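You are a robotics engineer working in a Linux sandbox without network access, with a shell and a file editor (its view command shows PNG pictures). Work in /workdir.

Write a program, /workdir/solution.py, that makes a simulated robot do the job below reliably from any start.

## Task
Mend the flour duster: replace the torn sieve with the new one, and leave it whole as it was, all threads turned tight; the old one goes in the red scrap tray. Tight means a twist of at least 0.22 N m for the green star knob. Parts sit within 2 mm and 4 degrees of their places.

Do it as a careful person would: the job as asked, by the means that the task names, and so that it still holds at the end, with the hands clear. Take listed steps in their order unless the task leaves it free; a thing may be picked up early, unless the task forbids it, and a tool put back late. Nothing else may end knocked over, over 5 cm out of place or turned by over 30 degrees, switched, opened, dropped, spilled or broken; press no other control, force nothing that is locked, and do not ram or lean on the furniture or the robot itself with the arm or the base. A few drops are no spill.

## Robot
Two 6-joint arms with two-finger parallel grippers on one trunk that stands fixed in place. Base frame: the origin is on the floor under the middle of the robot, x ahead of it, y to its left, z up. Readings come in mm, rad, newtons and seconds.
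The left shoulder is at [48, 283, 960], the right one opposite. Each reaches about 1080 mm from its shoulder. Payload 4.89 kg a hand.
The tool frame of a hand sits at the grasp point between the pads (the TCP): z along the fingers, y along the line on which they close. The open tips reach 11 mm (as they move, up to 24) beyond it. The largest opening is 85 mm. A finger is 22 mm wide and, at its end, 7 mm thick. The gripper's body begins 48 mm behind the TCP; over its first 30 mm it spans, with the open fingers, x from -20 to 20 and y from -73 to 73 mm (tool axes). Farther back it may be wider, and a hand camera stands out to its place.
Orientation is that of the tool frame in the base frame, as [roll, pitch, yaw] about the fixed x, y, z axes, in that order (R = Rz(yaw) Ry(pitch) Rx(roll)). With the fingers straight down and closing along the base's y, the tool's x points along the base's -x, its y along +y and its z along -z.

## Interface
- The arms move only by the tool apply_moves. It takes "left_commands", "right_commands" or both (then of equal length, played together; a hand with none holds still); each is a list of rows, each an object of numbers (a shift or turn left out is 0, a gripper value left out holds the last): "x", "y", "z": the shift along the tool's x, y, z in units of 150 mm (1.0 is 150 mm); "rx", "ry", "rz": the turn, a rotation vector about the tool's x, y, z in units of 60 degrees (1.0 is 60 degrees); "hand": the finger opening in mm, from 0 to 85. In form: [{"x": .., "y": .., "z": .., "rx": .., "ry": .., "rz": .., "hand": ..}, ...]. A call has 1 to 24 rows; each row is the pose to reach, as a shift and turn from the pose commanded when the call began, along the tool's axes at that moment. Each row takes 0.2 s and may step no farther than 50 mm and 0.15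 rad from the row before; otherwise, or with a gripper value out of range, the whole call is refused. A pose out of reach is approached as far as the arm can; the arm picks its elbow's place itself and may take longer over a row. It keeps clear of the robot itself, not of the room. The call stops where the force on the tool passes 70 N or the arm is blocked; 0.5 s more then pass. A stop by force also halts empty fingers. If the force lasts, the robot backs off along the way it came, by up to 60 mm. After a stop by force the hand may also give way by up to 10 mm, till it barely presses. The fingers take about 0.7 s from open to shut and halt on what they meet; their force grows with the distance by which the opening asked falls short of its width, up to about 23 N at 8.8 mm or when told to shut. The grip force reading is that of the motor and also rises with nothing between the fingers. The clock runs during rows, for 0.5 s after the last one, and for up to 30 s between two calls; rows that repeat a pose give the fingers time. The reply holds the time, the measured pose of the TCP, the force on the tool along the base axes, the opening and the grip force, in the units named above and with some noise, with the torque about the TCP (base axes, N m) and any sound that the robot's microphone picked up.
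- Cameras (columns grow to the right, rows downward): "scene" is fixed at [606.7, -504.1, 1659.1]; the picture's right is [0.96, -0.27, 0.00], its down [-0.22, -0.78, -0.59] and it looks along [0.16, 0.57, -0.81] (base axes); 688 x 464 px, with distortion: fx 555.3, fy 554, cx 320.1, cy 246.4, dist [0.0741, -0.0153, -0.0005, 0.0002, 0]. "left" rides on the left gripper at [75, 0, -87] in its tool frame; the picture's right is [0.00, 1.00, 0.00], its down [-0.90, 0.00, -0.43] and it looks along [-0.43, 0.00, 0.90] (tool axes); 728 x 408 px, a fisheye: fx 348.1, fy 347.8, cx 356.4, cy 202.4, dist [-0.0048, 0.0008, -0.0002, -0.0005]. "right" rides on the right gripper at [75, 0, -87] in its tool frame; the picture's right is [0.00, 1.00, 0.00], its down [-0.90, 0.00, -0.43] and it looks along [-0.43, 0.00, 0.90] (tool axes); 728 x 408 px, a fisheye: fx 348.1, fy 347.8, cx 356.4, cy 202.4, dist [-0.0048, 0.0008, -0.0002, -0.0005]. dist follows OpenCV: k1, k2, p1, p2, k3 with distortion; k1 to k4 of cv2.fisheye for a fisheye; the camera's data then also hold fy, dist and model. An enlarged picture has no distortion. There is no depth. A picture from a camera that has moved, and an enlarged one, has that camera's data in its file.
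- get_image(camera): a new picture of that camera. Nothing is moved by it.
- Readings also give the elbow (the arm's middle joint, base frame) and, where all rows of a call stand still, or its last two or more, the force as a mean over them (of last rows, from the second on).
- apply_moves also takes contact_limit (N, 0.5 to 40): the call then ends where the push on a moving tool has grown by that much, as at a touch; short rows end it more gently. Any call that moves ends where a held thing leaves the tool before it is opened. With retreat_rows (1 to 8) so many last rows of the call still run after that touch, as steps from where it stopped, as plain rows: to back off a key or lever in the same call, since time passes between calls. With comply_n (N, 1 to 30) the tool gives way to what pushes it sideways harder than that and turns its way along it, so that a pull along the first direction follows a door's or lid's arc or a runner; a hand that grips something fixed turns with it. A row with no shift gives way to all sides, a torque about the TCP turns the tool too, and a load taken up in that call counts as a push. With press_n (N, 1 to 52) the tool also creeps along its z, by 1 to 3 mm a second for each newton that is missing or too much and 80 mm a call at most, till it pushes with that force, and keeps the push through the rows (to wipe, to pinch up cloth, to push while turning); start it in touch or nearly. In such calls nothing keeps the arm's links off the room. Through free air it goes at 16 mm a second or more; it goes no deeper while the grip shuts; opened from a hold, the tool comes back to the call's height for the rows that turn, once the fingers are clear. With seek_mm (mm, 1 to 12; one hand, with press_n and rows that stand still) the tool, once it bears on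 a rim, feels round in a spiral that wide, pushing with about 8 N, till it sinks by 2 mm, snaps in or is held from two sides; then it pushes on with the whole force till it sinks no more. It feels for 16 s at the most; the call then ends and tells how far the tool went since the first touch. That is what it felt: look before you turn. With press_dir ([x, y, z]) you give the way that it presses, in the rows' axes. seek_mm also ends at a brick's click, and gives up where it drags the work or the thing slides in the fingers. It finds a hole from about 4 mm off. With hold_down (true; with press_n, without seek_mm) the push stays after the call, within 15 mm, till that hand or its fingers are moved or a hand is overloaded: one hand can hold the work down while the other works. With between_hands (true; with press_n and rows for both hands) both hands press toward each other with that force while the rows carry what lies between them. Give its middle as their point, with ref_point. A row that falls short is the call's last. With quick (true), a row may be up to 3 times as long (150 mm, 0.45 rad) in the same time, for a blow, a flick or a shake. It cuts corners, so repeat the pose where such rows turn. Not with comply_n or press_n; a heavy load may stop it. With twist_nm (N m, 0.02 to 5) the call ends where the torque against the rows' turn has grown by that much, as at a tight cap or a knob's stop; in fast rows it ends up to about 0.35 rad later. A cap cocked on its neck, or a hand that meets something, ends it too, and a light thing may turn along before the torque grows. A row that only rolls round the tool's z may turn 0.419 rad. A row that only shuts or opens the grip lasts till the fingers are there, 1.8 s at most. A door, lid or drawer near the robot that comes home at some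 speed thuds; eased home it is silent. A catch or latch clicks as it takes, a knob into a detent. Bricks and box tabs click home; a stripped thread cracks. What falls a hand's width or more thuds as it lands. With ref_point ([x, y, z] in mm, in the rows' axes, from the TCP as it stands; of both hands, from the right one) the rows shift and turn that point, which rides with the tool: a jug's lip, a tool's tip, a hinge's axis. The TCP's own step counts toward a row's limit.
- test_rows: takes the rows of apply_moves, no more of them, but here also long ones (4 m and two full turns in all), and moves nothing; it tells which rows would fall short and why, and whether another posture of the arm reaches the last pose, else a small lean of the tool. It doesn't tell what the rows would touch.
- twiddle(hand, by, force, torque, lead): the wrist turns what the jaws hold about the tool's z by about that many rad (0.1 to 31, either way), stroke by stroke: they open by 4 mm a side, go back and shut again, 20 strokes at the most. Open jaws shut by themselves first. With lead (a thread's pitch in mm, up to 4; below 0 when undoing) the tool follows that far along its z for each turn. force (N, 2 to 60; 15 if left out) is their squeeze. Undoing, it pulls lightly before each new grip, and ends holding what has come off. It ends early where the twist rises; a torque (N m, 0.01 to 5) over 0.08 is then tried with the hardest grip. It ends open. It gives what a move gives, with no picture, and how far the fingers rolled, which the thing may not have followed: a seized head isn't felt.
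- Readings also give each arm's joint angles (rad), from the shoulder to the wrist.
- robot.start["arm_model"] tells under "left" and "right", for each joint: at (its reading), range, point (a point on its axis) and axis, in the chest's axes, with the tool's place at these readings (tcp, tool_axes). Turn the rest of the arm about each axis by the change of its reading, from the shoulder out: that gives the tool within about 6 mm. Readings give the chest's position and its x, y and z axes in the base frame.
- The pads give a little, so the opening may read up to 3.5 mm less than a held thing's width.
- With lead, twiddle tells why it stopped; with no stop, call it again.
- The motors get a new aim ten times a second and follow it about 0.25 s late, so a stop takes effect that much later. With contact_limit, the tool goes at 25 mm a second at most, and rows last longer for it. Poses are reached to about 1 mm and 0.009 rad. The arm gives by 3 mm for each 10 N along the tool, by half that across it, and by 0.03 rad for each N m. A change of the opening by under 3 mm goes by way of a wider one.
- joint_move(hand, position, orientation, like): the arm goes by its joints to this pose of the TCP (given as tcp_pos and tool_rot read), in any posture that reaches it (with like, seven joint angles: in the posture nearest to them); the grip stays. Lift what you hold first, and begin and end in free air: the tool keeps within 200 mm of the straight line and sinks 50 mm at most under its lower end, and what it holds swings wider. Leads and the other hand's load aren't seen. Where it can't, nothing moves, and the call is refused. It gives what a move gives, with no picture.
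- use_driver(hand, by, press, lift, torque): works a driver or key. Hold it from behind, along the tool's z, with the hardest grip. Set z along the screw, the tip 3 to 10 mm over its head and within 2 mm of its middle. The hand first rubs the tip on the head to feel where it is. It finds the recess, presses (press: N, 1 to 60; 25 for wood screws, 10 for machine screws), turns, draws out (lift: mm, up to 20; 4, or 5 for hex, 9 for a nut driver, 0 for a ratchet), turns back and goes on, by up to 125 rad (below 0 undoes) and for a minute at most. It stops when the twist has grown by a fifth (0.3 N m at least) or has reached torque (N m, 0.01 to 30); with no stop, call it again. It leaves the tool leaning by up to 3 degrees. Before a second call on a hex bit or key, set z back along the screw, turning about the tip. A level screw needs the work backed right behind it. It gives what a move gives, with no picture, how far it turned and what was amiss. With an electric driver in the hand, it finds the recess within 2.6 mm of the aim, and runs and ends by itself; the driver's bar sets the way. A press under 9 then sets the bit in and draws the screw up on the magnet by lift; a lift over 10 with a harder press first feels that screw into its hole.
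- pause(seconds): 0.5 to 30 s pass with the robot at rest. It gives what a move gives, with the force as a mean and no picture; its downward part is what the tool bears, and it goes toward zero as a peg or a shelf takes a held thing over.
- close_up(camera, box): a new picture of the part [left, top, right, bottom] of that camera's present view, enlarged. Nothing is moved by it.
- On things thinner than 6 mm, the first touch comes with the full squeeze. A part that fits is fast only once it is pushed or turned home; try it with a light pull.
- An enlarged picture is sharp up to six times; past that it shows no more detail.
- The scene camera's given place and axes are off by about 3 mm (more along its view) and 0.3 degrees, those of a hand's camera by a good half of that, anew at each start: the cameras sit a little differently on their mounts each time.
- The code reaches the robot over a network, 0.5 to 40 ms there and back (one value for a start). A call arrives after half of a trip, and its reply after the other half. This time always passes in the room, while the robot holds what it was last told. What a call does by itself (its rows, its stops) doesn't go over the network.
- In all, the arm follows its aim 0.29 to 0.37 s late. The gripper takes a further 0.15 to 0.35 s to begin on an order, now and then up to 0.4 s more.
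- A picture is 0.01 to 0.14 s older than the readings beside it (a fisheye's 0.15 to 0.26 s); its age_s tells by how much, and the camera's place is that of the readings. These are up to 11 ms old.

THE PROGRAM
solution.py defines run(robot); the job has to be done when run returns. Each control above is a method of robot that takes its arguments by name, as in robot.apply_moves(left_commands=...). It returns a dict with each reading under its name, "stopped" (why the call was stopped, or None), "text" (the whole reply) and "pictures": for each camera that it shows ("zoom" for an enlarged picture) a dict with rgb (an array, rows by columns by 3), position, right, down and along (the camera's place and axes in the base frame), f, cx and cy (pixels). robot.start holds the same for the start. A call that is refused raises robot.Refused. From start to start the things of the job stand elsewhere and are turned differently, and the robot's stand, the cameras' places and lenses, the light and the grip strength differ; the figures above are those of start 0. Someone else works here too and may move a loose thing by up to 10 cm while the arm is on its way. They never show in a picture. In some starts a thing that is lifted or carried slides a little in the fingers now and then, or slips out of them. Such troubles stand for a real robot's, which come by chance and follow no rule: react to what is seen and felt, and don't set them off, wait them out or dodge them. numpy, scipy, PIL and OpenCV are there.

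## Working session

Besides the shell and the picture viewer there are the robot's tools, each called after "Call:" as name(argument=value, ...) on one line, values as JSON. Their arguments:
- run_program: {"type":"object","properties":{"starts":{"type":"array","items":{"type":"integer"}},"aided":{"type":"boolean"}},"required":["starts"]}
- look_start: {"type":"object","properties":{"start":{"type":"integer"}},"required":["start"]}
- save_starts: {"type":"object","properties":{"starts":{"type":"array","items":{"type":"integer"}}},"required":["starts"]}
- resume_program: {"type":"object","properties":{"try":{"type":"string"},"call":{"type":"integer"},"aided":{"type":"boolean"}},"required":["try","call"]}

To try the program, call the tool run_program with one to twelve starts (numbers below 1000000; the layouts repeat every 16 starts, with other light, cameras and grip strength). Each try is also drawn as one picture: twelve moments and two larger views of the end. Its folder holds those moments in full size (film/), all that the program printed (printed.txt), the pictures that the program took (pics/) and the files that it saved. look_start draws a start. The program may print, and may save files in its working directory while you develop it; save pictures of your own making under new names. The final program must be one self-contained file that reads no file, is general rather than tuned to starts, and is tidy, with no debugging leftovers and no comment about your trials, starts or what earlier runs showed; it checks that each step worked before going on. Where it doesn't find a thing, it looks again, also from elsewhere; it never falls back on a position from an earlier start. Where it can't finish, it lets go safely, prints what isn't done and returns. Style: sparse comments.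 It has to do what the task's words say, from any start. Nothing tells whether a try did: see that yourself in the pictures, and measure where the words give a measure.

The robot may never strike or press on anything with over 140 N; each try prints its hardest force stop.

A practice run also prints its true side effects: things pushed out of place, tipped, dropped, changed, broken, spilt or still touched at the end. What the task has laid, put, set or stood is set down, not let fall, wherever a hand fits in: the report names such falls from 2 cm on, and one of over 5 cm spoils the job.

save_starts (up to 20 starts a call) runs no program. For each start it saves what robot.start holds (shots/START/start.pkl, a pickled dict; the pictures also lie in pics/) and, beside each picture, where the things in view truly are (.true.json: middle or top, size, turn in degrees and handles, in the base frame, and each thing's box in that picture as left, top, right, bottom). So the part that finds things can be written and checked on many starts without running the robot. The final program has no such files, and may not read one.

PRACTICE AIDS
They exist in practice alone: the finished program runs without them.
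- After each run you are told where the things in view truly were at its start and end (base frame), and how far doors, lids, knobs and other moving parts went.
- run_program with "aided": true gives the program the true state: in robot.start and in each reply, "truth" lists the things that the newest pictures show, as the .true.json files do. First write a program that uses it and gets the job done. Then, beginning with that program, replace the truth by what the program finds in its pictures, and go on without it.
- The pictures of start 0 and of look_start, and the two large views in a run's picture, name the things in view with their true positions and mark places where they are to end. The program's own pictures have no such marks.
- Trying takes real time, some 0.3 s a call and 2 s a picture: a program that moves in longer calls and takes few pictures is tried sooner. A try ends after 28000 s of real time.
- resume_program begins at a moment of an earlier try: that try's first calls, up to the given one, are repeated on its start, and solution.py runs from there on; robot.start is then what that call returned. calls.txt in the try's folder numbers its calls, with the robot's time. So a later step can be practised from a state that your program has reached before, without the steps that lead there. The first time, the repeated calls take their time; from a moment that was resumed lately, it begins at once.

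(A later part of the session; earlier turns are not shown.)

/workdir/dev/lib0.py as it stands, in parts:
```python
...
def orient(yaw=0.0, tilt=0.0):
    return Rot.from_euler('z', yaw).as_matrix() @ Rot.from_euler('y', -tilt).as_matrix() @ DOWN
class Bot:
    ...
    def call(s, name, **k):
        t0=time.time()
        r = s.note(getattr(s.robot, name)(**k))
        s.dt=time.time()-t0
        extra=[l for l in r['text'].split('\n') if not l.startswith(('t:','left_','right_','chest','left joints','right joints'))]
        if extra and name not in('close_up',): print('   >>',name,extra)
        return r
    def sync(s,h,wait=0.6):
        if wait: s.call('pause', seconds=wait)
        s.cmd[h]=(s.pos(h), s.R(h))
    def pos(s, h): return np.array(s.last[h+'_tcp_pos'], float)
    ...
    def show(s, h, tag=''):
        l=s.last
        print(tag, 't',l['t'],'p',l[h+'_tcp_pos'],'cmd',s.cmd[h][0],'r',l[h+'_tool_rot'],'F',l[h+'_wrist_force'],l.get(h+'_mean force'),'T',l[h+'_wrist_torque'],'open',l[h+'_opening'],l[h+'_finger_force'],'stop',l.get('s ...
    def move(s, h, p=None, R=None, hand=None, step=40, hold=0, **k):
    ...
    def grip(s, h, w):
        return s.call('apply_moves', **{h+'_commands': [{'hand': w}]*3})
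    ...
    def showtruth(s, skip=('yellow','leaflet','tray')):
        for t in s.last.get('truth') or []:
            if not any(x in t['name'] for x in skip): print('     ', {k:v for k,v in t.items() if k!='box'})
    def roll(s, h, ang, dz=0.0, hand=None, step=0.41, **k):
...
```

```bash
cd /workdir; d=$(ls -d runs/* | tail -1); echo $d; cat $d/printed.txt | grep -v taken | cut -c1-260; ls $d/pics | tail -6
```

```text
runs/005_start0
0.8865926535897933
 t 111.5 p [780.0, 129.4, 902.8] cmd [780. 129. 903.] r [3.141, -0.002, -2.257] F [-0.8, 0.2, -0.2] [0.11, 0.25, -0.23] T [-0.05, 0.0, -0.03] open 55.8 0.2 stop None dt 1.1
back t 114.0 p [780.0, 129.5, 902.7] cmd [780. 129. 903.] r [-3.141, 0.005, 0.438] F [0.2, -0.1, 0.7] [0.11, 0.25, -0.23] T [0.0, 0.02, 0.01] open 55.8 0.1 stop None dt 1.5
[0.209, 0.763, 0.0, 1.127, 1.885, 1.567, -2.494]
grip t 116.0 p [780.0, 129.4, 902.8] cmd [780. 129. 903.] r [-3.141, 0.005, 0.436] F [-0.2, 0.0, 0.8] [0.0, -0.05, 0.29] T [0.0, 0.03, -0.02] open 42.0 22.6 stop None dt 2.7
turn t 119.5 p [780.1, 129.2, 903.8] cmd [780.   129.   904.07] r [-3.14, 0.002, -0.456] F [0.3, 2.3, 1.0] [0.0, -0.05, 0.29] T [-0.01, 0.01, -0.03] open 42.0 22.6 stop None dt 12.2
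pull t 120.8 p [780.1, 129.2, 903.8] cmd [780.   129.   906.07] r [-3.14, 0.002, -0.454] F [0.6, 2.4, -1.4] [0.84, 2.67, -1.35] T [-0.02, -0.02, -0.02] open 42.0 22.6 stop None dt 2.8
{'name': 'green star knob', 'centre': [780.0, 129.0, 894.0], 'size': [42.0, 41.0, 27.0], 'yaw': -8.0, 'tilt': 0, 'foot_top_z': [880.0, 907.0]}
lift t 122.3 p [781.4, 129.0, 944.6] cmd [780.   129.   944.07] r [-3.133, -0.011, -0.457] F [-1.5, -1.7, 3.7] [0.84, 2.67, -1.35] T [0.14, -0.08, 0.0] open 30.9 0.0 stop None dt 3.7
      {'name': 'flour duster', 'centre': [776.0, 135.0, 821.0], 'size': [150.0, 146.0, 142.0], 'yaw': -125.0, 'tilt': 0, 'foot_top_z': [750.0, 892.0]}
      {'name': 'new sieve', 'centre': [701.0, -68.0, 759.0], 'size': [110.0, 110.0, 18.0], 'yaw': -72.0, 'tilt': 0, 'foot_top_z': [750.0, 768.0]}
      {'name': 'duster cover', 'centre': [779.0, 131.0, 863.0], 'size': [122.0, 122.0, 26.0], 'yaw': -123.0, 'tilt': 0, 'foot_top_z': [850.0, 876.0]}
      {'name': 'green star knob', 'centre': [780.0, 132.0, 894.0], 'size': [42.0, 41.0, 27.0], 'yaw': 0.0, 'tilt': 0, 'foot_top_z': [880.0, 907.0]}
029_scene.json
029_scene.png
030_zoom.json
030_zoom.png
031_left.json
031_left.png
```

```bash
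cd /workdir; cat > dev/e1.py <<'EOF'
def run(robot):
    b = Bot(robot); h='left'
    b.sync(h)
    R=b.cmd[h][1]; yaw=np.arctan2(-R[1,0],-R[0,0]); print(yaw)
    b.move(h,[780,129,903],orient(yaw), hand=56, hold=2); b.show(h)
    j=b.last['left_joint angles'][6]
    S=12*np.pi/7
    back=(j+2.7)
    back=round(back/(np.pi/7))*np.pi/7
    for i in range(14):
        b.roll(h, back); b.show(h,'back')
        b.call('apply_moves', left_commands=[{'hand':0}]); b.show(h,'grip')
        b.roll(h,-S,dz=-1.25*S/2/np.pi); b.show(h,'turn')
        p=b.cmd[h][0].copy(); z0=b.pos(h)[2]
        b.move(h,p+[0,0,3],hold=3); b.show(h,'pull')
        b.call('get_image', camera='scene'); print(b.truth['green star knob'])
        if b.last['left_mean force'][2]>-1.5 and b.pos(h)[2]-z0>1.8: break
        b.move(h,p,hand=56,hold=2); b.show(h,'open')
        back=S
    else: return
    b.move(h,p+[0,0,40],step=10); b.show(h,'lift')
    r=b.call('get_image', camera='scene'); b.showtruth()
    r=b.call('close_up', camera='scene', box=[255,140,375,260])
    r=b.call('get_image', camera=h)
EOF
cat dev/lib0.py dev/e1.py > solution.py
```

```text
(no output)
```

Call:
resume_program(try="runs/003_start0", call=13, aided=true)

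```text
start 0: the program ran to its end; ended at 170 s after 35 calls; force stops 0; side effects: fd knob is still touched; picture: runs/006_start0/film.png
truly, at the start (base frame, mm): flour duster middle [776.0, 133.0, 821.0], turned -129.0 degrees; new sieve middle [701.0, -68.0, 759.0], turned -72.0 degrees; duster cover middle [780.0, 129.0, 863.0], turned -129.0 degrees; green star knob middle [780.0, 129.0, 889.0], turned -129.0 degrees; red scrap tray top [873.0, -173.0, 753.0], turned -90.0 degrees
truly, at the end (base frame, mm): flour duster middle [776.0, 133.0, 821.0], turned -129.0 degrees; new sieve middle [701.0, -68.0, 759.0], turned -72.0 degrees; duster cover middle [780.0, 129.0, 863.0], turned -129.0 degrees; green star knob middle [782.0, 130.0, 939.0], turned 146.0 degrees; red scrap tray top [873.0, -173.0, 753.0], turned -90.0 degrees; yellow parts board middle [795.0, 48.0, 745.0], turned -90.0 degrees; flour duster leaflet middle [1111.0, 80.0, 873.0], turned -88.0 degrees; red scrap tray middle [873.0, -173.0, 762.0], turned -90.0 degrees
T [0.1, 0.2, -0.03] open 41.8 23.0 stop None dt 3.6
turn t 155.5 p [779.9, 129.4, 907.2] cmd [780.   129.   907.29] r [-3.137, 0.002, -0.454] F [-2.0, 4.5, -0.9] [-2.09, 1.08, 0.54] T [0.17, -0.01, -0.03] open 41.8 22.4 stop None dt 7.7
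pull t 157.0 p [780.0, 129.4, 907.3] cmd [780.   129.   910.29] r [-3.142, 0.002, -0.452] F [-5.1, 0.4, -4.4] [-2.76, 0.85, -4.95] T [0.41, -0.15, 0.02] open 41.8 22.6 stop None dt 4.5
   >> get_image ['taken']
{'name': 'green star knob', 'centre': [780.0, 129.0, 897.0], 'size': [42.0, 41.0, 27.0], 'yaw': -162.0, 'tilt': 0, 'foot_top_z': [883.0, 910.0]}
open t 158.4 p [780.7, 129.1, 907.2] cmd [780.   129.   907.29] r [-3.139, 0.002, -0.461] F [-0.1, -0.4, 0.8] [0.01, -0.08, 0.34] T [-0.01, 0.02, 0.03] open 56.9 0.1 stop None dt 1.3
back t 161.9 p [780.2, 129.2, 906.7] cmd [780.   129.   907.29] r [3.138, 0.003, 0.437] F [-0.3, -0.2, 0.0] [0.01, -0.08, 0.34] T [0.02, 0.01, -0.02] open 56.9 0.0 stop None dt 2.4
grip t 163.2 p [780.2, 129.2, 906.9] cmd [780.   129.   907.29] r [3.138, 0.003, 0.437] F [-0.1, -0.3, 0.0] [-0.01, -0.03, 0.19] T [0.01, -0.01, 0.01] open 41.6 22.6 stop None dt 1.5
turn t 166.7 p [780.4, 129.2, 909.1] cmd [780.   129.   908.36] r [3.141, 0.0, -0.457] F [-0.1, 0.0, 0.5] [-0.01, -0.03, 0.19] T [0.0, -0.01, -0.03] open 41.6 23.1 stop None dt 9.2
pull t 168.2 p [780.4, 129.3, 911.6] cmd [780.   129.   911.36] r [3.14, 0.0, -0.459] F [-0.1, 0.8, -0.6] [-0.1, -0.12, -0.16] T [-0.04, 0.01, -0.03] open 41.6 23.3 stop None dt 2.3
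   >> get_image ['taken']
{'name': 'green star knob', 'centre': [780.0, 129.0, 901.0], 'size': [42.0, 41.0, 27.0], 'yaw': 146.0, 'tilt': 0, 'foot_top_z': [888.0, 915.0]}
lift t 169.8 p [781.9, 130.0, 948.8] cmd [780.   129.   948.36] r [3.14, 0.0, -0.459] F [0.7, 0.5, -0.1] [-0.1, -0.12, -0.16] T [0.0, 0.01, 0.05] open 41.6 23.4 stop None dt 1.1
   >> get_image ['taken']
      {'name': 'flour duster', 'centre': [776.0, 133.0, 821.0], 'size': [150.0, 146.0, 142.0], 'yaw': -129.0, 'tilt': 0, 'foot_top_z': [750.0, 892.0]}
      {'name': 'new sieve', 'centre': [701.0, -68.0, 759.0], 'size': [110.0, 110.0, 18.0], 'yaw': -72.0, 'tilt': 0, 'foot_top_z': [750.0, 768.0]}
      {'name': 'duster cover', 'centre': [780.0, 129.0, 863.0], 'size': [122.0, 122.0, 26.0], 'yaw': -129.0, 'tilt': 0, 'foot_top_z': [850.0, 876.0]}
      {'name': 'green star knob', 'centre': [782.0, 130.0, 939.0], 'size': [42.0, 41.0, 27.0], 'yaw': 146.0, 'tilt': 0, 'foot_top_z': [925.0, 952.0]}
   >> get_image ['taken']
```

```bash
cd /workdir; d=$(ls -d runs/* | tail -1); echo $d; cat $d/printed.txt | grep -E "pull|grip|knob" | cut -c1-200; ls $d/pics | tail -6; tail -3 $d/calls.txt
```

```text
runs/006_start0
grip t 116.0 p [780.0, 129.4, 902.8] cmd [780. 129. 903.] r [-3.141, 0.005, 0.436] F [-0.2, 0.0, 0.8] [0.0, -0.05, 0.29] T [0.0, 0.03, -0.02] open 42.0 22.6 stop None dt 5.7
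pull t 121.0 p [780.1, 129.2, 903.8] cmd [780.   129.   907.07] r [-3.14, 0.002, -0.454] F [1.0, 2.3, -3.4] [1.25, 2.54, -3.23] T [-0.02, -0.04, -0.01] open 42.0 22.6 stop None dt 3.6
{'name': 'green star knob', 'centre': [780.0, 129.0, 894.0], 'size': [42.0, 41.0, 27.0], 'yaw': -8.0, 'tilt': 0, 'foot_top_z': [880.0, 907.0]}
grip t 127.9 p [780.2, 129.4, 904.0] cmd [780.   129.   904.07] r [3.141, 0.004, 0.436] F [0.7, 0.5, 0.8] [0.03, 0.35, 0.18] T [0.01, 0.01, 0.03] open 41.3 22.5 stop None dt 3.8
pull t 132.9 p [780.1, 129.3, 905.0] cmd [780.   129.   908.14] r [-3.141, 0.004, -0.459] F [-3.4, -1.3, -4.8] [-2.97, -1.57, -5.27] T [-0.06, -0.07, 0.0] open 41.3 22.7 stop None dt 4.0
{'name': 'green star knob', 'centre': [780.0, 129.0, 895.0], 'size': [42.0, 41.0, 27.0], 'yaw': -60.0, 'tilt': 0, 'foot_top_z': [881.0, 908.0]}
grip t 140.0 p [780.1, 129.0, 905.1] cmd [780.   129.   905.14] r [-3.136, 0.0, 0.438] F [0.9, 3.0, 0.1] [0.22, 1.7, 0.07] T [0.0, -0.01, -0.02] open 41.5 23.1 stop None dt 6.0
pull t 145.0 p [780.3, 129.3, 906.2] cmd [780.   129.   909.21] r [-3.138, 0.0, -0.464] F [0.2, 0.1, -5.9] [0.07, -0.34, -4.61] T [-0.01, 0.02, 0.0] open 41.5 22.0 stop None dt 5.4
{'name': 'green star knob', 'centre': [780.0, 129.0, 896.0], 'size': [42.0, 41.0, 27.0], 'yaw': -111.0, 'tilt': 0, 'foot_top_z': [882.0, 909.0]}
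grip t 152.0 p [779.9, 129.3, 906.0] cmd [780.   129.   906.21] r [-3.138, 0.002, 0.438] F [-3.2, 1.1, 0.4] [-2.09, 1.08, 0.54] T [0.1, 0.2, -0.03] open 41.8 23.0 stop None dt 3.6
pull t 157.0 p [780.0, 129.4, 907.3] cmd [780.   129.   910.29] r [-3.142, 0.002, -0.452] F [-5.1, 0.4, -4.4] [-2.76, 0.85, -4.95] T [0.41, -0.15, 0.02] open 41.8 22.6 stop None dt 4.5
{'name': 'green star knob', 'centre': [780.0, 129.0, 897.0], 'size': [42.0, 41.0, 27.0], 'yaw': -162.0, 'tilt': 0, 'foot_top_z': [883.0, 910.0]}
grip t 163.2 p [780.2, 129.2, 906.9] cmd [780.   129.   907.29] r [3.138, 0.003, 0.437] F [-0.1, -0.3, 0.0] [-0.01, -0.03, 0.19] T [0.01, -0.01, 0.01] open 41.6 22.6 stop None dt 1.5
pull t 168.2 p [780.4, 129.3, 911.6] cmd [780.   129.   911.36] r [3.14, 0.0, -0.459] F [-0.1, 0.8, -0.6] [-0.1, -0.12, -0.16] T [-0.04, 0.01, -0.03] open 41.6 23.3 stop None dt 2.3
{'name': 'green star knob', 'centre': [780.0, 129.0, 901.0], 'size': [42.0, 41.0, 27.0], 'yaw': 146.0, 'tilt': 0, 'foot_top_z': [888.0, 915.0]}
      {'name': 'green star knob', 'centre': [782.0, 130.0, 939.0], 'size': [42.0, 41.0, 27.0], 'yaw': 146.0, 'tilt': 0, 'foot_top_z': [925.0, 952.0]}
057_scene.json
057_scene.png
058_zoom.json
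058_zoom.png
059_left.json
059_left.png
46 169.8 s get_image
47 169.9 s close_up
48 169.9 s get_image
```

```bash
cd /workdir; cat >> dev/lib0.py <<'EOF'
    def zoom(s, cam, p, half):
        c = s.call('get_image', camera=cam)['pictures'][cam] if cam!='scene' else s.robot.start['pictures'].get('scene') or s.call('get_image', camera=cam)['pictures'][cam]
        d=np.array(p,float)-c['position']; x,y,z=d@c['right'],d@c['down'],d@c['along']
        if c.get('model')=='fisheye':
            r=np.hypot(x,y); th=np.arctan2(r,z); u,v=c['cx']+c['f']*th*x/r, c['cy']+c['f']*th*y/r
        else: u,v=c['cx']+c['f']*x/z, c['cy']+c['f']*y/z
        k=half/np.linalg.norm(d)*c['f']
        H,W=c['rgb'].shape[:2]
        box=[int(max(0,u-k)),int(max(0,v-k)),int(min(W,u+k)),int(min(H,v+k))]
        return s.call('close_up', camera=cam, box=box)
EOF
cat > dev/e1.py <<'EOF'
def run(robot):
    b = Bot(robot); h='left'
    b.sync(h)
    b.move(h,[780,129,960],orient(0),hold=2); b.show(h)
    b.zoom('scene',[780,129,910],60)
    b.zoom(h,[780,129,900],60)
    b.move(h,[690,260,960]); b.move(h,[690,260,785],hold=1); b.show(h)
    b.move(h,[690,260,765],step=3,contact_limit=4); b.show(h,'touch')
    b.sync(h); b.show(h)
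    b.grip(h,60); b.move(h,[690,260,940]);
    b.move(h,[780,129,940],hold=2)
    b.zoom(h,[780,129,870],70); b.showtruth()
    b.move(h,[780,129,872],step=15,hold=2)
    b.call('apply_moves', left_commands=[{'hand':0}]); b.show(h,'grip')
    b.move(h,[780,129,930],step=8,hold=2); b.show(h,'lift')
    b.zoom('scene',[780,129,880],80); b.showtruth()
    b.move(h,[870,300,930]); b.move(h,[870,300,785],hold=1); b.show(h)
    b.move(h,[870,300,765],step=3,contact_limit=4); b.show(h,'touch')
    b.sync(h); b.show(h)
    b.grip(h,60); b.move(h,[870,300,940]);
    b.move(h,[780,129,930],hand=85,hold=2)
    b.zoom(h,[780,129,850],70); b.showtruth()
    b.move(h,[850,129,960],hold=2)
    b.zoom(h,[780,129,850],70); b.showtruth()
    b.zoom('scene',[780,129,850],70); b.showtruth()
EOF
cat dev/lib0.py dev/e1.py > solution.py
```

```text
(no output)
```

Call:
resume_program(try="runs/006_start0", call=48, aided=true)

```text
start 0: the program ran to its end; ended at 209 s after 34 calls; force stops 0; side effects: none; picture: runs/007_start0/film.png
truly, at the start (base frame, mm): flour duster middle [776.0, 133.0, 821.0], turned -129.0 degrees; new sieve middle [701.0, -68.0, 759.0], turned -72.0 degrees; duster cover middle [780.0, 129.0, 863.0], turned -129.0 degrees; green star knob middle [780.0, 129.0, 889.0], turned -129.0 degrees; red scrap tray top [873.0, -173.0, 753.0], turned -90.0 degrees
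truly, at the end (base frame, mm): flour duster middle [776.0, 132.0, 821.0], turned -129.0 degrees; new sieve middle [701.0, -68.0, 759.0], turned -72.0 degrees; brush rotor middle [774.0, 122.0, 837.0], turned -129.0 degrees; duster cover middle [866.0, 299.0, 763.0], turned -129.0 degrees; green star knob middle [688.0, 260.0, 763.0], turned -7.0 degrees; torn sieve middle [780.0, 129.0, 827.0], turned -129.0 degrees; red scrap tray top [873.0, -173.0, 753.0], turned -90.0 degrees; yellow parts board middle [795.0, 48.0, 745.0], turned -90.0 degrees; flour duster leaflet middle [1111.0, 80.0, 873.0], turned -88.0 degrees; red scrap tray middle [873.0, -173.0, 762.0], turned -90.0 degrees
0, 110.0, 18.0], 'yaw': -72.0, 'tilt': 0, 'foot_top_z': [750.0, 768.0]}
      {'name': 'brush rotor', 'centre': [774.0, 122.0, 837.0], 'size': [72.0, 84.0, 31.0], 'yaw': -129.0, 'tilt': 0, 'foot_top_z': [821.0, 852.0]}
      {'name': 'duster cover', 'centre': [866.0, 299.0, 763.0], 'size': [122.0, 122.0, 26.0], 'yaw': -129.0, 'tilt': 0, 'foot_top_z': [750.0, 776.0]}
      {'name': 'green star knob', 'centre': [688.0, 260.0, 763.0], 'size': [42.0, 41.0, 27.0], 'yaw': -7.0, 'tilt': 0, 'foot_top_z': [750.0, 777.0]}
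      {'name': 'torn sieve', 'centre': [780.0, 129.0, 827.0], 'size': [110.0, 110.0, 18.0], 'yaw': -129.0, 'tilt': 0, 'foot_top_z': [818.0, 836.0]}
   >> get_image ['taken']
      {'name': 'flour duster', 'centre': [776.0, 132.0, 821.0], 'size': [150.0, 146.0, 142.0], 'yaw': -129.0, 'tilt': 0, 'foot_top_z': [750.0, 892.0]}
      {'name': 'new sieve', 'centre': [701.0, -68.0, 759.0], 'size': [110.0, 110.0, 18.0], 'yaw': -72.0, 'tilt': 0, 'foot_top_z': [750.0, 768.0]}
      {'name': 'brush rotor', 'centre': [774.0, 122.0, 837.0], 'size': [72.0, 84.0, 31.0], 'yaw': -129.0, 'tilt': 0, 'foot_top_z': [821.0, 852.0]}
      {'name': 'duster cover', 'centre': [866.0, 299.0, 763.0], 'size': [122.0, 122.0, 26.0], 'yaw': -129.0, 'tilt': 0, 'foot_top_z': [750.0, 776.0]}
      {'name': 'green star knob', 'centre': [688.0, 260.0, 763.0], 'size': [42.0, 41.0, 27.0], 'yaw': -7.0, 'tilt': 0, 'foot_top_z': [750.0, 777.0]}
      {'name': 'torn sieve', 'centre': [780.0, 129.0, 827.0], 'size': [110.0, 110.0, 18.0], 'yaw': -129.0, 'tilt': 0, 'foot_top_z': [818.0, 836.0]}
   >> get_image ['taken']
      {'name': 'flour duster', 'centre': [776.0, 132.0, 821.0], 'size': [150.0, 146.0, 142.0], 'yaw': -129.0, 'tilt': 0, 'foot_top_z': [750.0, 892.0]}
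      {'name': 'new sieve', 'centre': [701.0, -68.0, 759.0], 'size': [110.0, 110.0, 18.0], 'yaw': -72.0, 'tilt': 0, 'foot_top_z': [750.0, 768.0]}
      {'name': 'brush rotor', 'centre': [774.0, 122.0, 837.0], 'size': [72.0, 84.0, 31.0], 'yaw': -129.0, 'tilt': 0, 'foot_top_z': [821.0, 852.0]}
      {'name': 'duster cover', 'centre': [866.0, 299.0, 763.0], 'size': [122.0, 122.0, 26.0], 'yaw': -129.0, 'tilt': 0, 'foot_top_z': [750.0, 776.0]}
      {'name': 'green star knob', 'centre': [688.0, 260.0, 763.0], 'size': [42.0, 41.0, 27.0], 'yaw': -7.0, 'tilt': 0, 'foot_top_z': [750.0, 777.0]}
      {'name': 'torn sieve', 'centre': [780.0, 129.0, 827.0], 'size': [110.0, 110.0, 18.0], 'yaw': -129.0, 'tilt': 0, 'foot_top_z': [818.0, 836.0]}
```

```bash
cd /workdir; d=$(ls -d runs/* | tail -1); echo $d; cat $d/printed.txt | grep -v taken | cut -c1-230; ls $d/pics | grep png; tail -3 $d/calls.txt
```

```text
runs/007_start0
 t 176.2 p [778.4, 128.7, 959.6] cmd [780. 129. 960.] r [-3.138, 0.0, -3.138] F [-1.2, 0.1, -1.0] [-0.19, 0.37, -0.2] T [0.0, -0.02, 0.01] open 41.5 23.1 stop None dt 4.2
 t 179.8 p [689.0, 258.7, 783.3] cmd [690. 260. 785.] r [-3.138, 0.001, -3.138] F [0.1, -0.1, -0.5] [-0.19, 0.37, -0.2] T [-0.03, 0.0, 0.0] open 41.5 22.3 stop None dt 1.6
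   >> apply_moves ["stopped in row 6 (left hand): the force on the tool changed by as much as was asked; the commanded pose now lies on the row's line, as far along as the tool got"]
touch t 181.6 p [689.0, 259.7, 773.6] cmd [689.  259.7 773.6] r [-3.138, 0.0, -3.138] F [0.6, 0.1, 0.9] [-0.19, 0.37, -0.2] T [-0.04, 0.01, -0.02] open 41.5 23.1 stop stopped in row 6 (left hand): the force on the tool changed by 
 t 182.8 p [689.0, 259.7, 773.6] cmd [689.  259.7 773.6] r [-3.138, 0.0, -3.138] F [-0.1, 0.6, -0.1] [0.21, -0.01, 0.21] T [-0.01, 0.0, -0.01] open 41.5 22.7 stop None dt 1.8
      {'name': 'flour duster', 'centre': [776.0, 133.0, 821.0], 'size': [150.0, 146.0, 142.0], 'yaw': -129.0, 'tilt': 0, 'foot_top_z': [750.0, 892.0]}
      {'name': 'new sieve', 'centre': [701.0, -68.0, 759.0], 'size': [110.0, 110.0, 18.0], 'yaw': -72.0, 'tilt': 0, 'foot_top_z': [750.0, 768.0]}
      {'name': 'duster cover', 'centre': [780.0, 129.0, 863.0], 'size': [122.0, 122.0, 26.0], 'yaw': -129.0, 'tilt': 0, 'foot_top_z': [850.0, 876.0]}
      {'name': 'green star knob', 'centre': [688.0, 260.0, 763.0], 'size': [42.0, 41.0, 27.0], 'yaw': -7.0, 'tilt': 0, 'foot_top_z': [750.0, 777.0]}
grip t 193.0 p [782.5, 129.0, 881.1] cmd [780. 129. 872.] r [3.14, 0.004, -3.141] F [-1.3, 5.5, 22.0] [-2.26, 2.85, 18.35] T [0.03, 0.24, 0.02] open 33.7 22.8 stop None dt 6.6
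lift t 195.7 p [778.1, 127.2, 930.0] cmd [780. 129. 930.] r [3.14, 0.004, -3.141] F [-0.5, -0.2, -2.1] [-0.36, -0.21, -1.84] T [0.0, 0.0, -0.01] open 33.7 22.3 stop None dt 5.9
      {'name': 'flour duster', 'centre': [776.0, 132.0, 821.0], 'size': [150.0, 146.0, 142.0], 'yaw': -129.0, 'tilt': 0, 'foot_top_z': [750.0, 892.0]}
      {'name': 'new sieve', 'centre': [701.0, -68.0, 759.0], 'size': [110.0, 110.0, 18.0], 'yaw': -72.0, 'tilt': 0, 'foot_top_z': [750.0, 768.0]}
      {'name': 'brush rotor', 'centre': [774.0, 122.0, 837.0], 'size': [72.0, 84.0, 31.0], 'yaw': -129.0, 'tilt': 0, 'foot_top_z': [821.0, 852.0]}
      {'name': 'duster cover', 'centre': [776.0, 127.0, 912.0], 'size': [122.0, 122.0, 26.0], 'yaw': -129.0, 'tilt': 0, 'foot_top_z': [899.0, 925.0]}
      {'name': 'green star knob', 'centre': [688.0, 260.0, 763.0], 'size': [42.0, 41.0, 27.0], 'yaw': -7.0, 'tilt': 0, 'foot_top_z': [750.0, 777.0]}
      {'name': 'torn sieve', 'centre': [780.0, 129.0, 827.0], 'size': [110.0, 110.0, 18.0], 'yaw': -129.0, 'tilt': 0, 'foot_top_z': [818.0, 836.0]}
 t 199.2 p [867.8, 296.5, 785.6] cmd [870. 300. 785.] r [3.14, 0.004, -3.141] F [-0.2, 0.4, -1.9] [-0.36, -0.21, -1.84] T [-0.02, -0.03, -0.03] open 33.7 22.6 stop None dt 4.8
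   >> apply_moves ["stopped in row 4 (left hand): the force on the tool changed by as much as was asked; the commanded pose now lies on the row's line, as far along as the tool got"]
touch t 200.6 p [868.3, 297.5, 781.2] cmd [868.3 297.5 781.2] r [3.141, 0.004, -3.141] F [1.3, -0.4, 1.2] [-0.36, -0.21, -1.84] T [0.12, -0.05, -0.01] open 33.7 22.3 stop stopped in row 4 (left hand): the force on the tool changed
 t 201.7 p [868.4, 298.5, 781.2] cmd [868.4 298.5 781.2] r [3.14, 0.002, -3.141] F [0.3, -0.5, -1.3] [-0.24, -0.1, -0.33] T [0.02, -0.02, 0.02] open 33.7 22.5 stop None dt 4.2
      {'name': 'flour duster', 'centre': [776.0, 132.0, 821.0], 'size': [150.0, 146.0, 142.0], 'yaw': -129.0, 'tilt': 0, 'foot_top_z': [750.0, 892.0]}
      {'name': 'new sieve', 'centre': [701.0, -68.0, 759.0], 'size': [110.0, 110.0, 18.0], 'yaw': -72.0, 'tilt': 0, 'foot_top_z': [750.0, 768.0]}
      {'name': 'brush rotor', 'centre': [774.0, 122.0, 837.0], 'size': [72.0, 84.0, 31.0], 'yaw': -129.0, 'tilt': 0, 'foot_top_z': [821.0, 852.0]}
      {'name': 'duster cover', 'centre': [866.0, 299.0, 763.0], 'size': [122.0, 122.0, 26.0], 'yaw': -129.0, 'tilt': 0, 'foot_top_z': [750.0, 776.0]}
      {'name': 'green star knob', 'centre': [688.0, 260.0, 763.0], 'size': [42.0, 41.0, 27.0], 'yaw': -7.0, 'tilt': 0, 'foot_top_z': [750.0, 777.0]}
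      {'name': 'torn sieve', 'centre': [780.0, 129.0, 827.0], 'size': [110.0, 110.0, 18.0], 'yaw': -129.0, 'tilt': 0, 'foot_top_z': [818.0, 836.0]}
      {'name': 'flour duster', 'centre': [776.0, 132.0, 821.0], 'size': [150.0, 146.0, 142.0], 'yaw': -129.0, 'tilt': 0, 'foot_top_z': [750.0, 892.0]}
      {'name': 'new sieve', 'centre': [701.0, -68.0, 759.0], 'size': [110.0, 110.0, 18.0], 'yaw': -72.0, 'tilt': 0, 'foot_top_z': [750.0, 768.0]}
      {'name': 'brush rotor', 'centre': [774.0, 122.0, 837.0], 'size': [72.0, 84.0, 31.0], 'yaw': -129.0, 'tilt': 0, 'foot_top_z': [821.0, 852.0]}
      {'name': 'duster cover', 'centre': [866.0, 299.0, 763.0], 'size': [122.0, 122.0, 26.0], 'yaw': -129.0, 'tilt': 0, 'foot_top_z': [750.0, 776.0]}
      {'name': 'green star knob', 'centre': [688.0, 260.0, 763.0], 'size': [42.0, 41.0, 27.0], 'yaw': -7.0, 'tilt': 0, 'foot_top_z': [750.0, 777.0]}
      {'name': 'torn sieve', 'centre': [780.0, 129.0, 827.0], 'size': [110.0, 110.0, 18.0], 'yaw': -129.0, 'tilt': 0, 'foot_top_z': [818.0, 836.0]}
      {'name': 'flour duster', 'centre': [776.0, 132.0, 821.0], 'size': [150.0, 146.0, 142.0], 'yaw': -129.0, 'tilt': 0, 'foot_top_z': [750.0, 892.0]}
      {'name': 'new sieve', 'centre': [701.0, -68.0, 759.0], 'size': [110.0, 110.0, 18.0], 'yaw': -72.0, 'tilt': 0, 'foot_top_z': [750.0, 768.0]}
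      {'name': 'brush rotor', 'centre': [774.0, 122.0, 837.0], 'size': [72.0, 84.0, 31.0], 'yaw': -129.0, 'tilt': 0, 'foot_top_z': [821.0, 852.0]}
      {'name': 'duster cover', 'centre': [866.0, 299.0, 763.0], 'size': [122.0, 122.0, 26.0], 'yaw': -129.0, 'tilt': 0, 'foot_top_z': [750.0, 776.0]}
      {'name': 'green star knob', 'centre': [688.0, 260.0, 763.0], 'size': [42.0, 41.0, 27.0], 'yaw': -7.0, 'tilt': 0, 'foot_top_z': [750.0, 777.0]}
      {'name': 'torn sieve', 'centre': [780.0, 129.0, 827.0], 'size': [110.0, 110.0, 18.0], 'yaw': -129.0, 'tilt': 0, 'foot_top_z': [818.0, 836.0]}
062_left.png
065_scene.png
066_zoom.png
067_left.png
068_zoom.png
077_left.png
078_zoom.png
082_scene.png
083_zoom.png
092_left.png
093_zoom.png
095_left.png
096_zoom.png
097_scene.png
098_zoom.png
80 208.9 s close_up
81 209.0 s get_image
82 209.0 s close_up
```

```bash
cd /workdir; cat > dev/mont.py <<'EOF'
import sys
from PIL import Image
out=sys.argv[1]; cols=int(sys.argv[2]); w=int(sys.argv[3]); fs=sys.argv[4:]
ims=[Image.open(f).convert('RGB') for f in fs]
ims=[i.resize((w,int(i.height*w/i.width))) for i in ims]
rows=[ims[i:i+cols] for i in range(0,len(ims),cols)]
H=sum(max(i.height for i in r) for r in rows)
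M=Image.new('RGB',(w*cols,H)); y=0
for r in rows:
    for j,i in enumerate(r): M.paste(i,(j*w,y))
    y+=max(i.height for i in r)
M.save(out)
EOF
cd runs/007_start0/pics; python3 ../../../dev/mont.py /tmp/a.png 2 700 068_zoom.png 078_zoom.png 093_zoom.png 096_zoom.png;  python3 ../../../dev/mont.py /tmp/b.png 2 688 066_zoom.png 083_zoom.png 098_zoom.png 095_left.png
```

```text
(no output)
```

View /tmp/a.png

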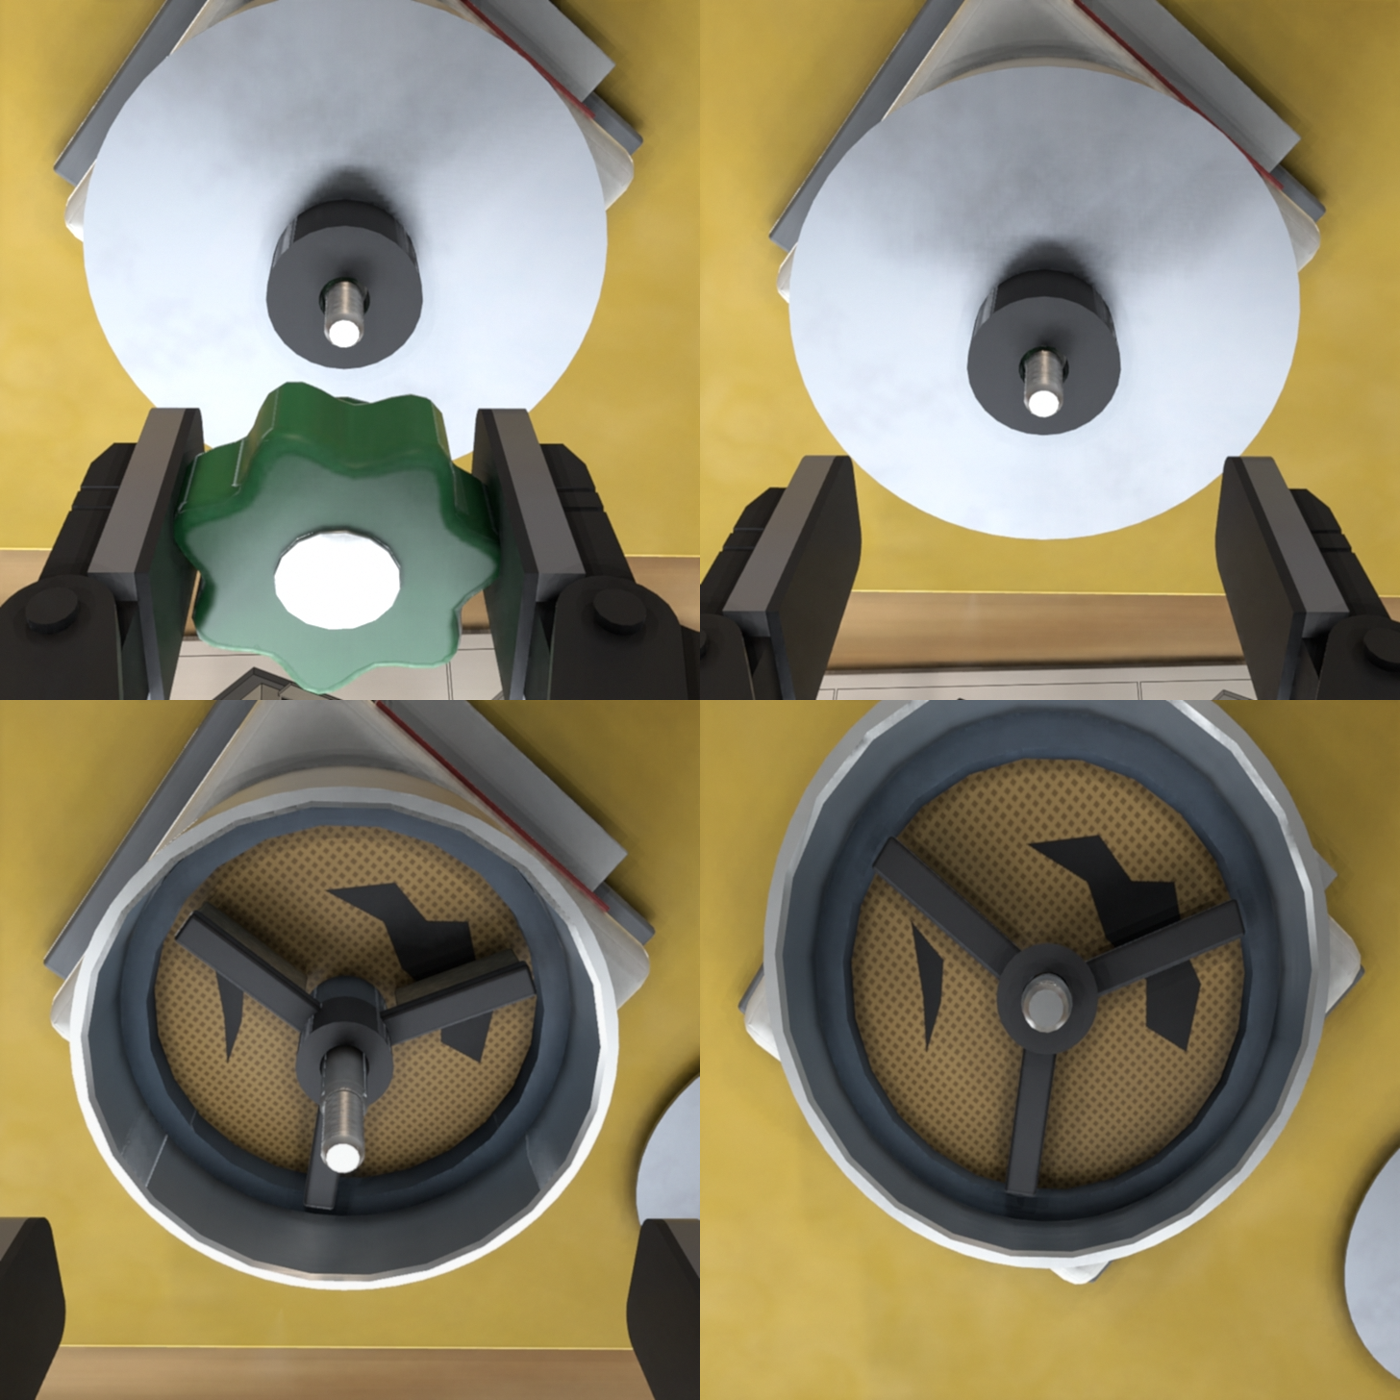

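View /tmp/b.png

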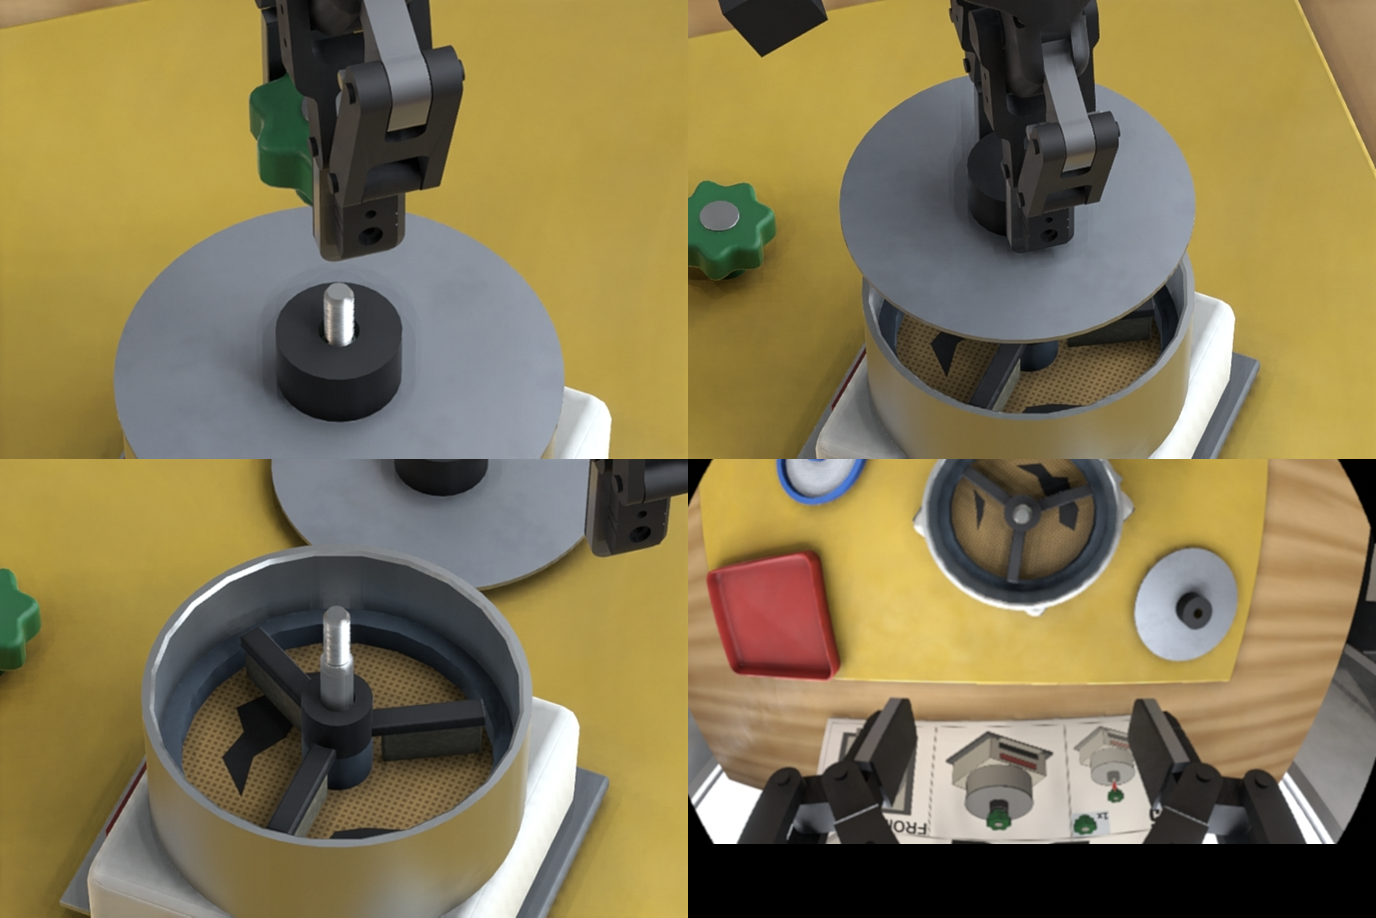

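```bash
cd /workdir; cat > dev/geo.py <<'EOF'
import json, numpy as np, cv2
from PIL import Image
np.set_printoptions(precision=2, suppress=True, linewidth=160)
def load(f):
    c=json.load(open(f[:-4]+'.json'))
    for k in ('position','right','down','along'): c[k]=np.array(c[k])
    c['rgb']=np.array(Image.open(f).convert('RGB')); return c
def ray(c,u,v):
    x=(u-c['cx'])/c['f']; y=(v-c['cy'])/c.get('fy',c['f'])
    if c.get('model')=='fisheye':
        th=np.hypot(x,y); s=np.tan(th)/th; x*=s; y*=s
    d=x*c['right']+y*c['down']+c['along']; return d/np.linalg.norm(d)
def tri(*obs):
    A=np.zeros((3,3)); b=np.zeros(3)
    for c,u,v in obs:
        d=ray(c,u,v); M=np.eye(3)-np.outer(d,d); A+=M; b+=M@c['position']
    return np.linalg.solve(A,b)
def onz(c,u,v,z):
    d=ray(c,u,v); return c['position']+d*(z-c['position'][2])/d[2]
EOF
cat > /tmp/g.py <<'EOF'
import sys; sys.path.insert(0,'/workdir/dev')
from geo import *
d='/workdir/runs/007_start0/pics/'
a=load(d+'093_zoom.png'); b=load(d+'096_zoom.png'); k=728/700
print(a['rgb'].shape, {x:a[x] for x in a if x!='rgb'})
def T(p,q): return tri((a,p[0]*k,(p[1]-700)*k),(b,(q[0]-700)*k,(q[1]-700)*k))
for n,p,q in [('armL1',(196,912),(891,838)),('armL2',(176,936),(873,863)),('armR1',(527,965),(1235,901)),('armR2',(535,992),(1243,930)),('armB1',(305,1208),(1007,1193)),('armB2',(333,1210),(1034,1196)),('tip',(344,1158),(1046,999)),('hubL',(296,1070),(998,998)),('hubR',(392,1070),(1095,998)),('tear',(327,889),(1028,843)),('rimL',(71,1045),(765,950)),('rimR',(619,1045),(1329,965))]:
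    P=T(p,q); print(n,P,np.hypot(*(P[:2]-[780,129])))
c=load(d+'078_zoom.png')
def O(c,u,v,z): return onz(c,u*k,v*k,z)
print('boss',O(c,968-700,365,876),O(c,1121-700,365,876),'hole',O(c,1021-700,365,876),O(c,1067-700,365,876), 'disc',O(c,789-700,300,858),O(c,1300-700,300,858))
EOF
python3 /tmp/g.py
```

```text
(728, 728, 3) {'position': array([ 705.8,  129. , 1020. ]), 'right': array([-0.,  1.,  0.]), 'down': array([0.9 , 0.  , 0.43]), 'along': array([ 0.43,  0.  , -0.9 ]), 'f': 858.5, 'cx': 366.5, 'cy': 404.8, 'age_s': 0.217}
armL1 [749.79  94.28 837.97] 46.02252988166707
armL2 [754.61  90.13 840.25] 46.42888775200056
armR1 [761.56 168.91 838.87] 43.966444042294974
armR2 [767.29 170.85 840.94] 43.738360424659284
armB1 [825.75 117.28 841.37] 47.22333182888225
armB2 [826.58 124.26 841.02] 46.82496438266809
tip [779.72 127.73 894.27] 1.2988610639496951
hubL [780.69 117.02 854.6 ] 11.999706262622887
hubR [780.67 137.91 854.57] 8.935337007501374
tear [748.54 123.06 819.88] 32.012120707287785
rimL [771.75  71.06 861.96] 58.520522523451255
rimR [774.27 186.64 855.46] 57.92286533312864
boss [780.07 111.19 876.  ] [779.86 144.7  876.  ] hole [780.  122.8 876. ] [779.94 132.88 876.  ] disc [771.98  67.62 858.  ] [771.28 187.92 858.  ]
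```

```bash
cd /workdir; cat >> dev/lib0.py <<'EOF'
    def settle(s,h,p=None,R=None,hand=None):
        s.move(h,p,R,hand=hand,hold=3)
        s.show(h,'settle')
    def shut(s,h):
        s.call('apply_moves', **{h+'_commands':[{'hand':0}]}); s.show(h,'shut')
    def touch(s,h,z,lim=4):
        p=s.cmd[h][0]
        s.move(h,[p[0],p[1],z],step=3,contact_limit=lim); s.show(h,'touch')
    def tr(s,*names):
        s.call('get_image',camera='left')
        for t in s.last['truth']:
            if any(n in t['name'] for n in names): print('    ',{k:v for k,v in t.items() if k not in('box','size')})
EOF
sed -i "s/if extra and name not in('close_up',)/if extra and name not in('close_up','get_image')/" dev/lib0.py
cat > dev/e1.py <<'EOF'
def run(robot):
    b = Bot(robot); h='left'
    b.sync(h)
    P=np.array([780,129.])
    b.settle(h,[*P,900],orient(0),hand=22); b.touch(h,860,3); b.sync(h); b.show(h)
    b.settle(h,[*P,890],hand=40)
    b.settle(h,[*P,868])
    b.shut(h); b.zoom(h,[*P,850],60)
    b.move(h,[*P,960],step=10,hold=2); b.show(h,'lift'); b.tr('rotor','sieve','flour duster')
    b.zoom(h,[*P,930],70); b.zoom('scene',[*P,900],80)
    b.move(h,[780,330,960]); b.settle(h,[760,330,810]); b.touch(h,780); b.sync(h); b.show(h)
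    b.grip(h,45); b.settle(h,[760,330,860]); b.zoom(h,[760,330,770],70); b.tr('rotor')
    b.move(h,[760,330,940]); b.settle(h,[*P,930]); b.zoom(h,[*P,840],70)
    b.settle(h,[*P,870],hand=40); b.touch(h,840,3); b.sync(h); b.show(h)
    b.settle(h,[*P,850]); b.shut(h); b.zoom(h,[*P,840],60)
    b.move(h,[*P,960],step=10,hold=2); b.show(h,'lift'); b.tr('sieve','flour duster')
    b.zoom(h,[*P,930],70); b.zoom('scene',[*P,880],80)
    b.move(h,[880,10,960]); b.settle(h,[870,0,800]); b.touch(h,770); b.sync(h); b.show(h)
    b.grip(h,45); b.settle(h,[870,0,860]); b.zoom(h,[870,0,770],70); b.tr('sieve')
    b.move(h,[860,0,940]); b.settle(h,[*P,930]); b.zoom(h,[*P,840],70)
    b.settle(h,[800,129,960],orient(0,-0.4)); b.zoom(h,[*P,840],70)
    b.settle(h,[780,129,960],orient(0,0.0))
EOF
cat dev/lib0.py dev/e1.py > solution.py
```

```text
(no output)
```

Call:
resume_program(try="runs/007_start0", call=82, aided=true)

```text
start 0: the program ran to its end; ended at 270 s after 58 calls; force stops 0; side effects: none; picture: runs/008_start0/film.png
truly, at the start (base frame, mm): flour duster middle [776.0, 133.0, 821.0], turned -129.0 degrees; new sieve middle [701.0, -68.0, 759.0], turned -72.0 degrees; duster cover middle [780.0, 129.0, 863.0], turned -129.0 degrees; green star knob middle [780.0, 129.0, 889.0], turned -129.0 degrees; red scrap tray top [873.0, -173.0, 753.0], turned -90.0 degrees
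truly, at the end (base frame, mm): flour duster middle [776.0, 132.0, 821.0], turned -129.0 degrees; new sieve middle [701.0, -68.0, 759.0], turned -72.0 degrees; brush rotor middle [755.0, 323.0, 765.0], turned -131.0 degrees; duster cover middle [866.0, 299.0, 763.0], turned -129.0 degrees; green star knob middle [688.0, 260.0, 763.0], turned -7.0 degrees; torn sieve middle [854.0, 19.0, 759.0], turned -129.0 degrees; red scrap tray top [873.0, -173.0, 753.0], turned -90.0 degrees; yellow parts board middle [795.0, 48.0, 745.0], turned -90.0 degrees; flour duster leaflet middle [1111.0, 80.0, 873.0], turned -88.0 degrees; red scrap tray middle [873.0, -173.0, 762.0], turned -90.0 degrees
   {'name': 'new sieve', 'centre': [701.0, -68.0, 759.0], 'yaw': -72.0, 'tilt': 0, 'foot_top_z': [750.0, 768.0]}
     {'name': 'torn sieve', 'centre': [780.0, 129.0, 937.0], 'yaw': -129.0, 'tilt': 0, 'foot_top_z': [928.0, 946.0]}
     {'name': 'flour duster leaflet', 'centre': [1111.0, 80.0, 873.0], 'yaw': -88.0, 'tilt': 0, 'foot_top_z': [740.0, 1005.0]}
   >> apply_moves ['left hand out of reach, approached as far as the arm can: row 4 (row 4: joint 3 at its end (1 is at the shoulder); short by 25.0 mm and 0.0 rad)']
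settle t 255.0 p [852.6, 15.8, 798.9] cmd [870.   0. 800.] r [3.142, 0.002, -3.141] F [-0.8, 0.5, -0.5] [0.31, -0.33, -0.83] T [-0.01, 0.02, 0.03] open 21.6 22.4 stop None dt 1.4
   >> apply_moves ["stopped in row 8 (left hand): the force on the tool changed by as much as was asked; the commanded pose now lies on the row's line, as far along as the tool got"]
touch t 257.2 p [853.7, 18.5, 783.1] cmd [853.7  18.5 783.1] r [3.142, 0.002, -3.141] F [-0.9, 0.8, 0.8] [0.31, -0.33, -0.83] T [0.02, 0.02, 0.02] open 21.6 22.6 stop stopped in row 8 (left hand): the force on the tool changed by as much as was asked; the commanded pose now lies on the row's line, as far along as the tool got dt 1.8
 t 258.3 p [853.7, 18.5, 783.1] cmd [853.7  18.5 783.1] r [3.142, 0.002, -3.141] F [0.2, 0.7, 0.6] [-0.01, 0.07, 0.25] T [0.05, 0.02, -0.02] open 21.6 22.7 stop None dt 1.3
settle t 261.9 p [870.0, -1.1, 861.7] cmd [870.   0. 860.] r [3.142, 0.002, -3.141] F [-0.1, -0.1, -0.2] [-0.41, 0.05, 0.61] T [0.03, -0.01, 0.0] open 44.8 0.1 stop None dt 0.7
     {'name': 'new sieve', 'centre': [701.0, -68.0, 759.0], 'yaw': -72.0, 'tilt': 0, 'foot_top_z': [750.0, 768.0]}
     {'name': 'torn sieve', 'centre': [854.0, 19.0, 759.0], 'yaw': -129.0, 'tilt': 0, 'foot_top_z': [750.0, 768.0]}
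   >> apply_moves ['left hand out of reach, approached as far as the arm can: row 2 (row 2: joint 3 at its end (1 is at the shoulder); short by 10.0 mm and 0.0 rad)']
settle t 265.5 p [784.2, 126.6, 892.2] cmd [780. 129. 930.] r [-3.138, 0.007, 3.141] F [-0.2, 0.4, 0.4] [-0.12, 0.62, -0.47] T [-0.01, 0.02, -0.02] open 44.8 0.0 stop None dt 0.9
settle t 267.6 p [803.1, 129.3, 922.7] cmd [800. 129. 960.] r [-3.136, -0.393, 3.14] F [0.3, 0.7, -0.2] [-1.14, 0.05, 1.02] T [-0.02, 0.0, 0.01] open 44.8 0.2 stop None dt 0.8
settle t 269.6 p [783.4, 130.3, 923.5] cmd [780. 129. 960.] r [-3.136, 0.002, 3.138] F [1.3, 1.0, 0.6] [0.4, -0.08, -0.07] T [-0.01, 0.0, -0.01] open 44.8 0.0 stop None dt 2.1
```

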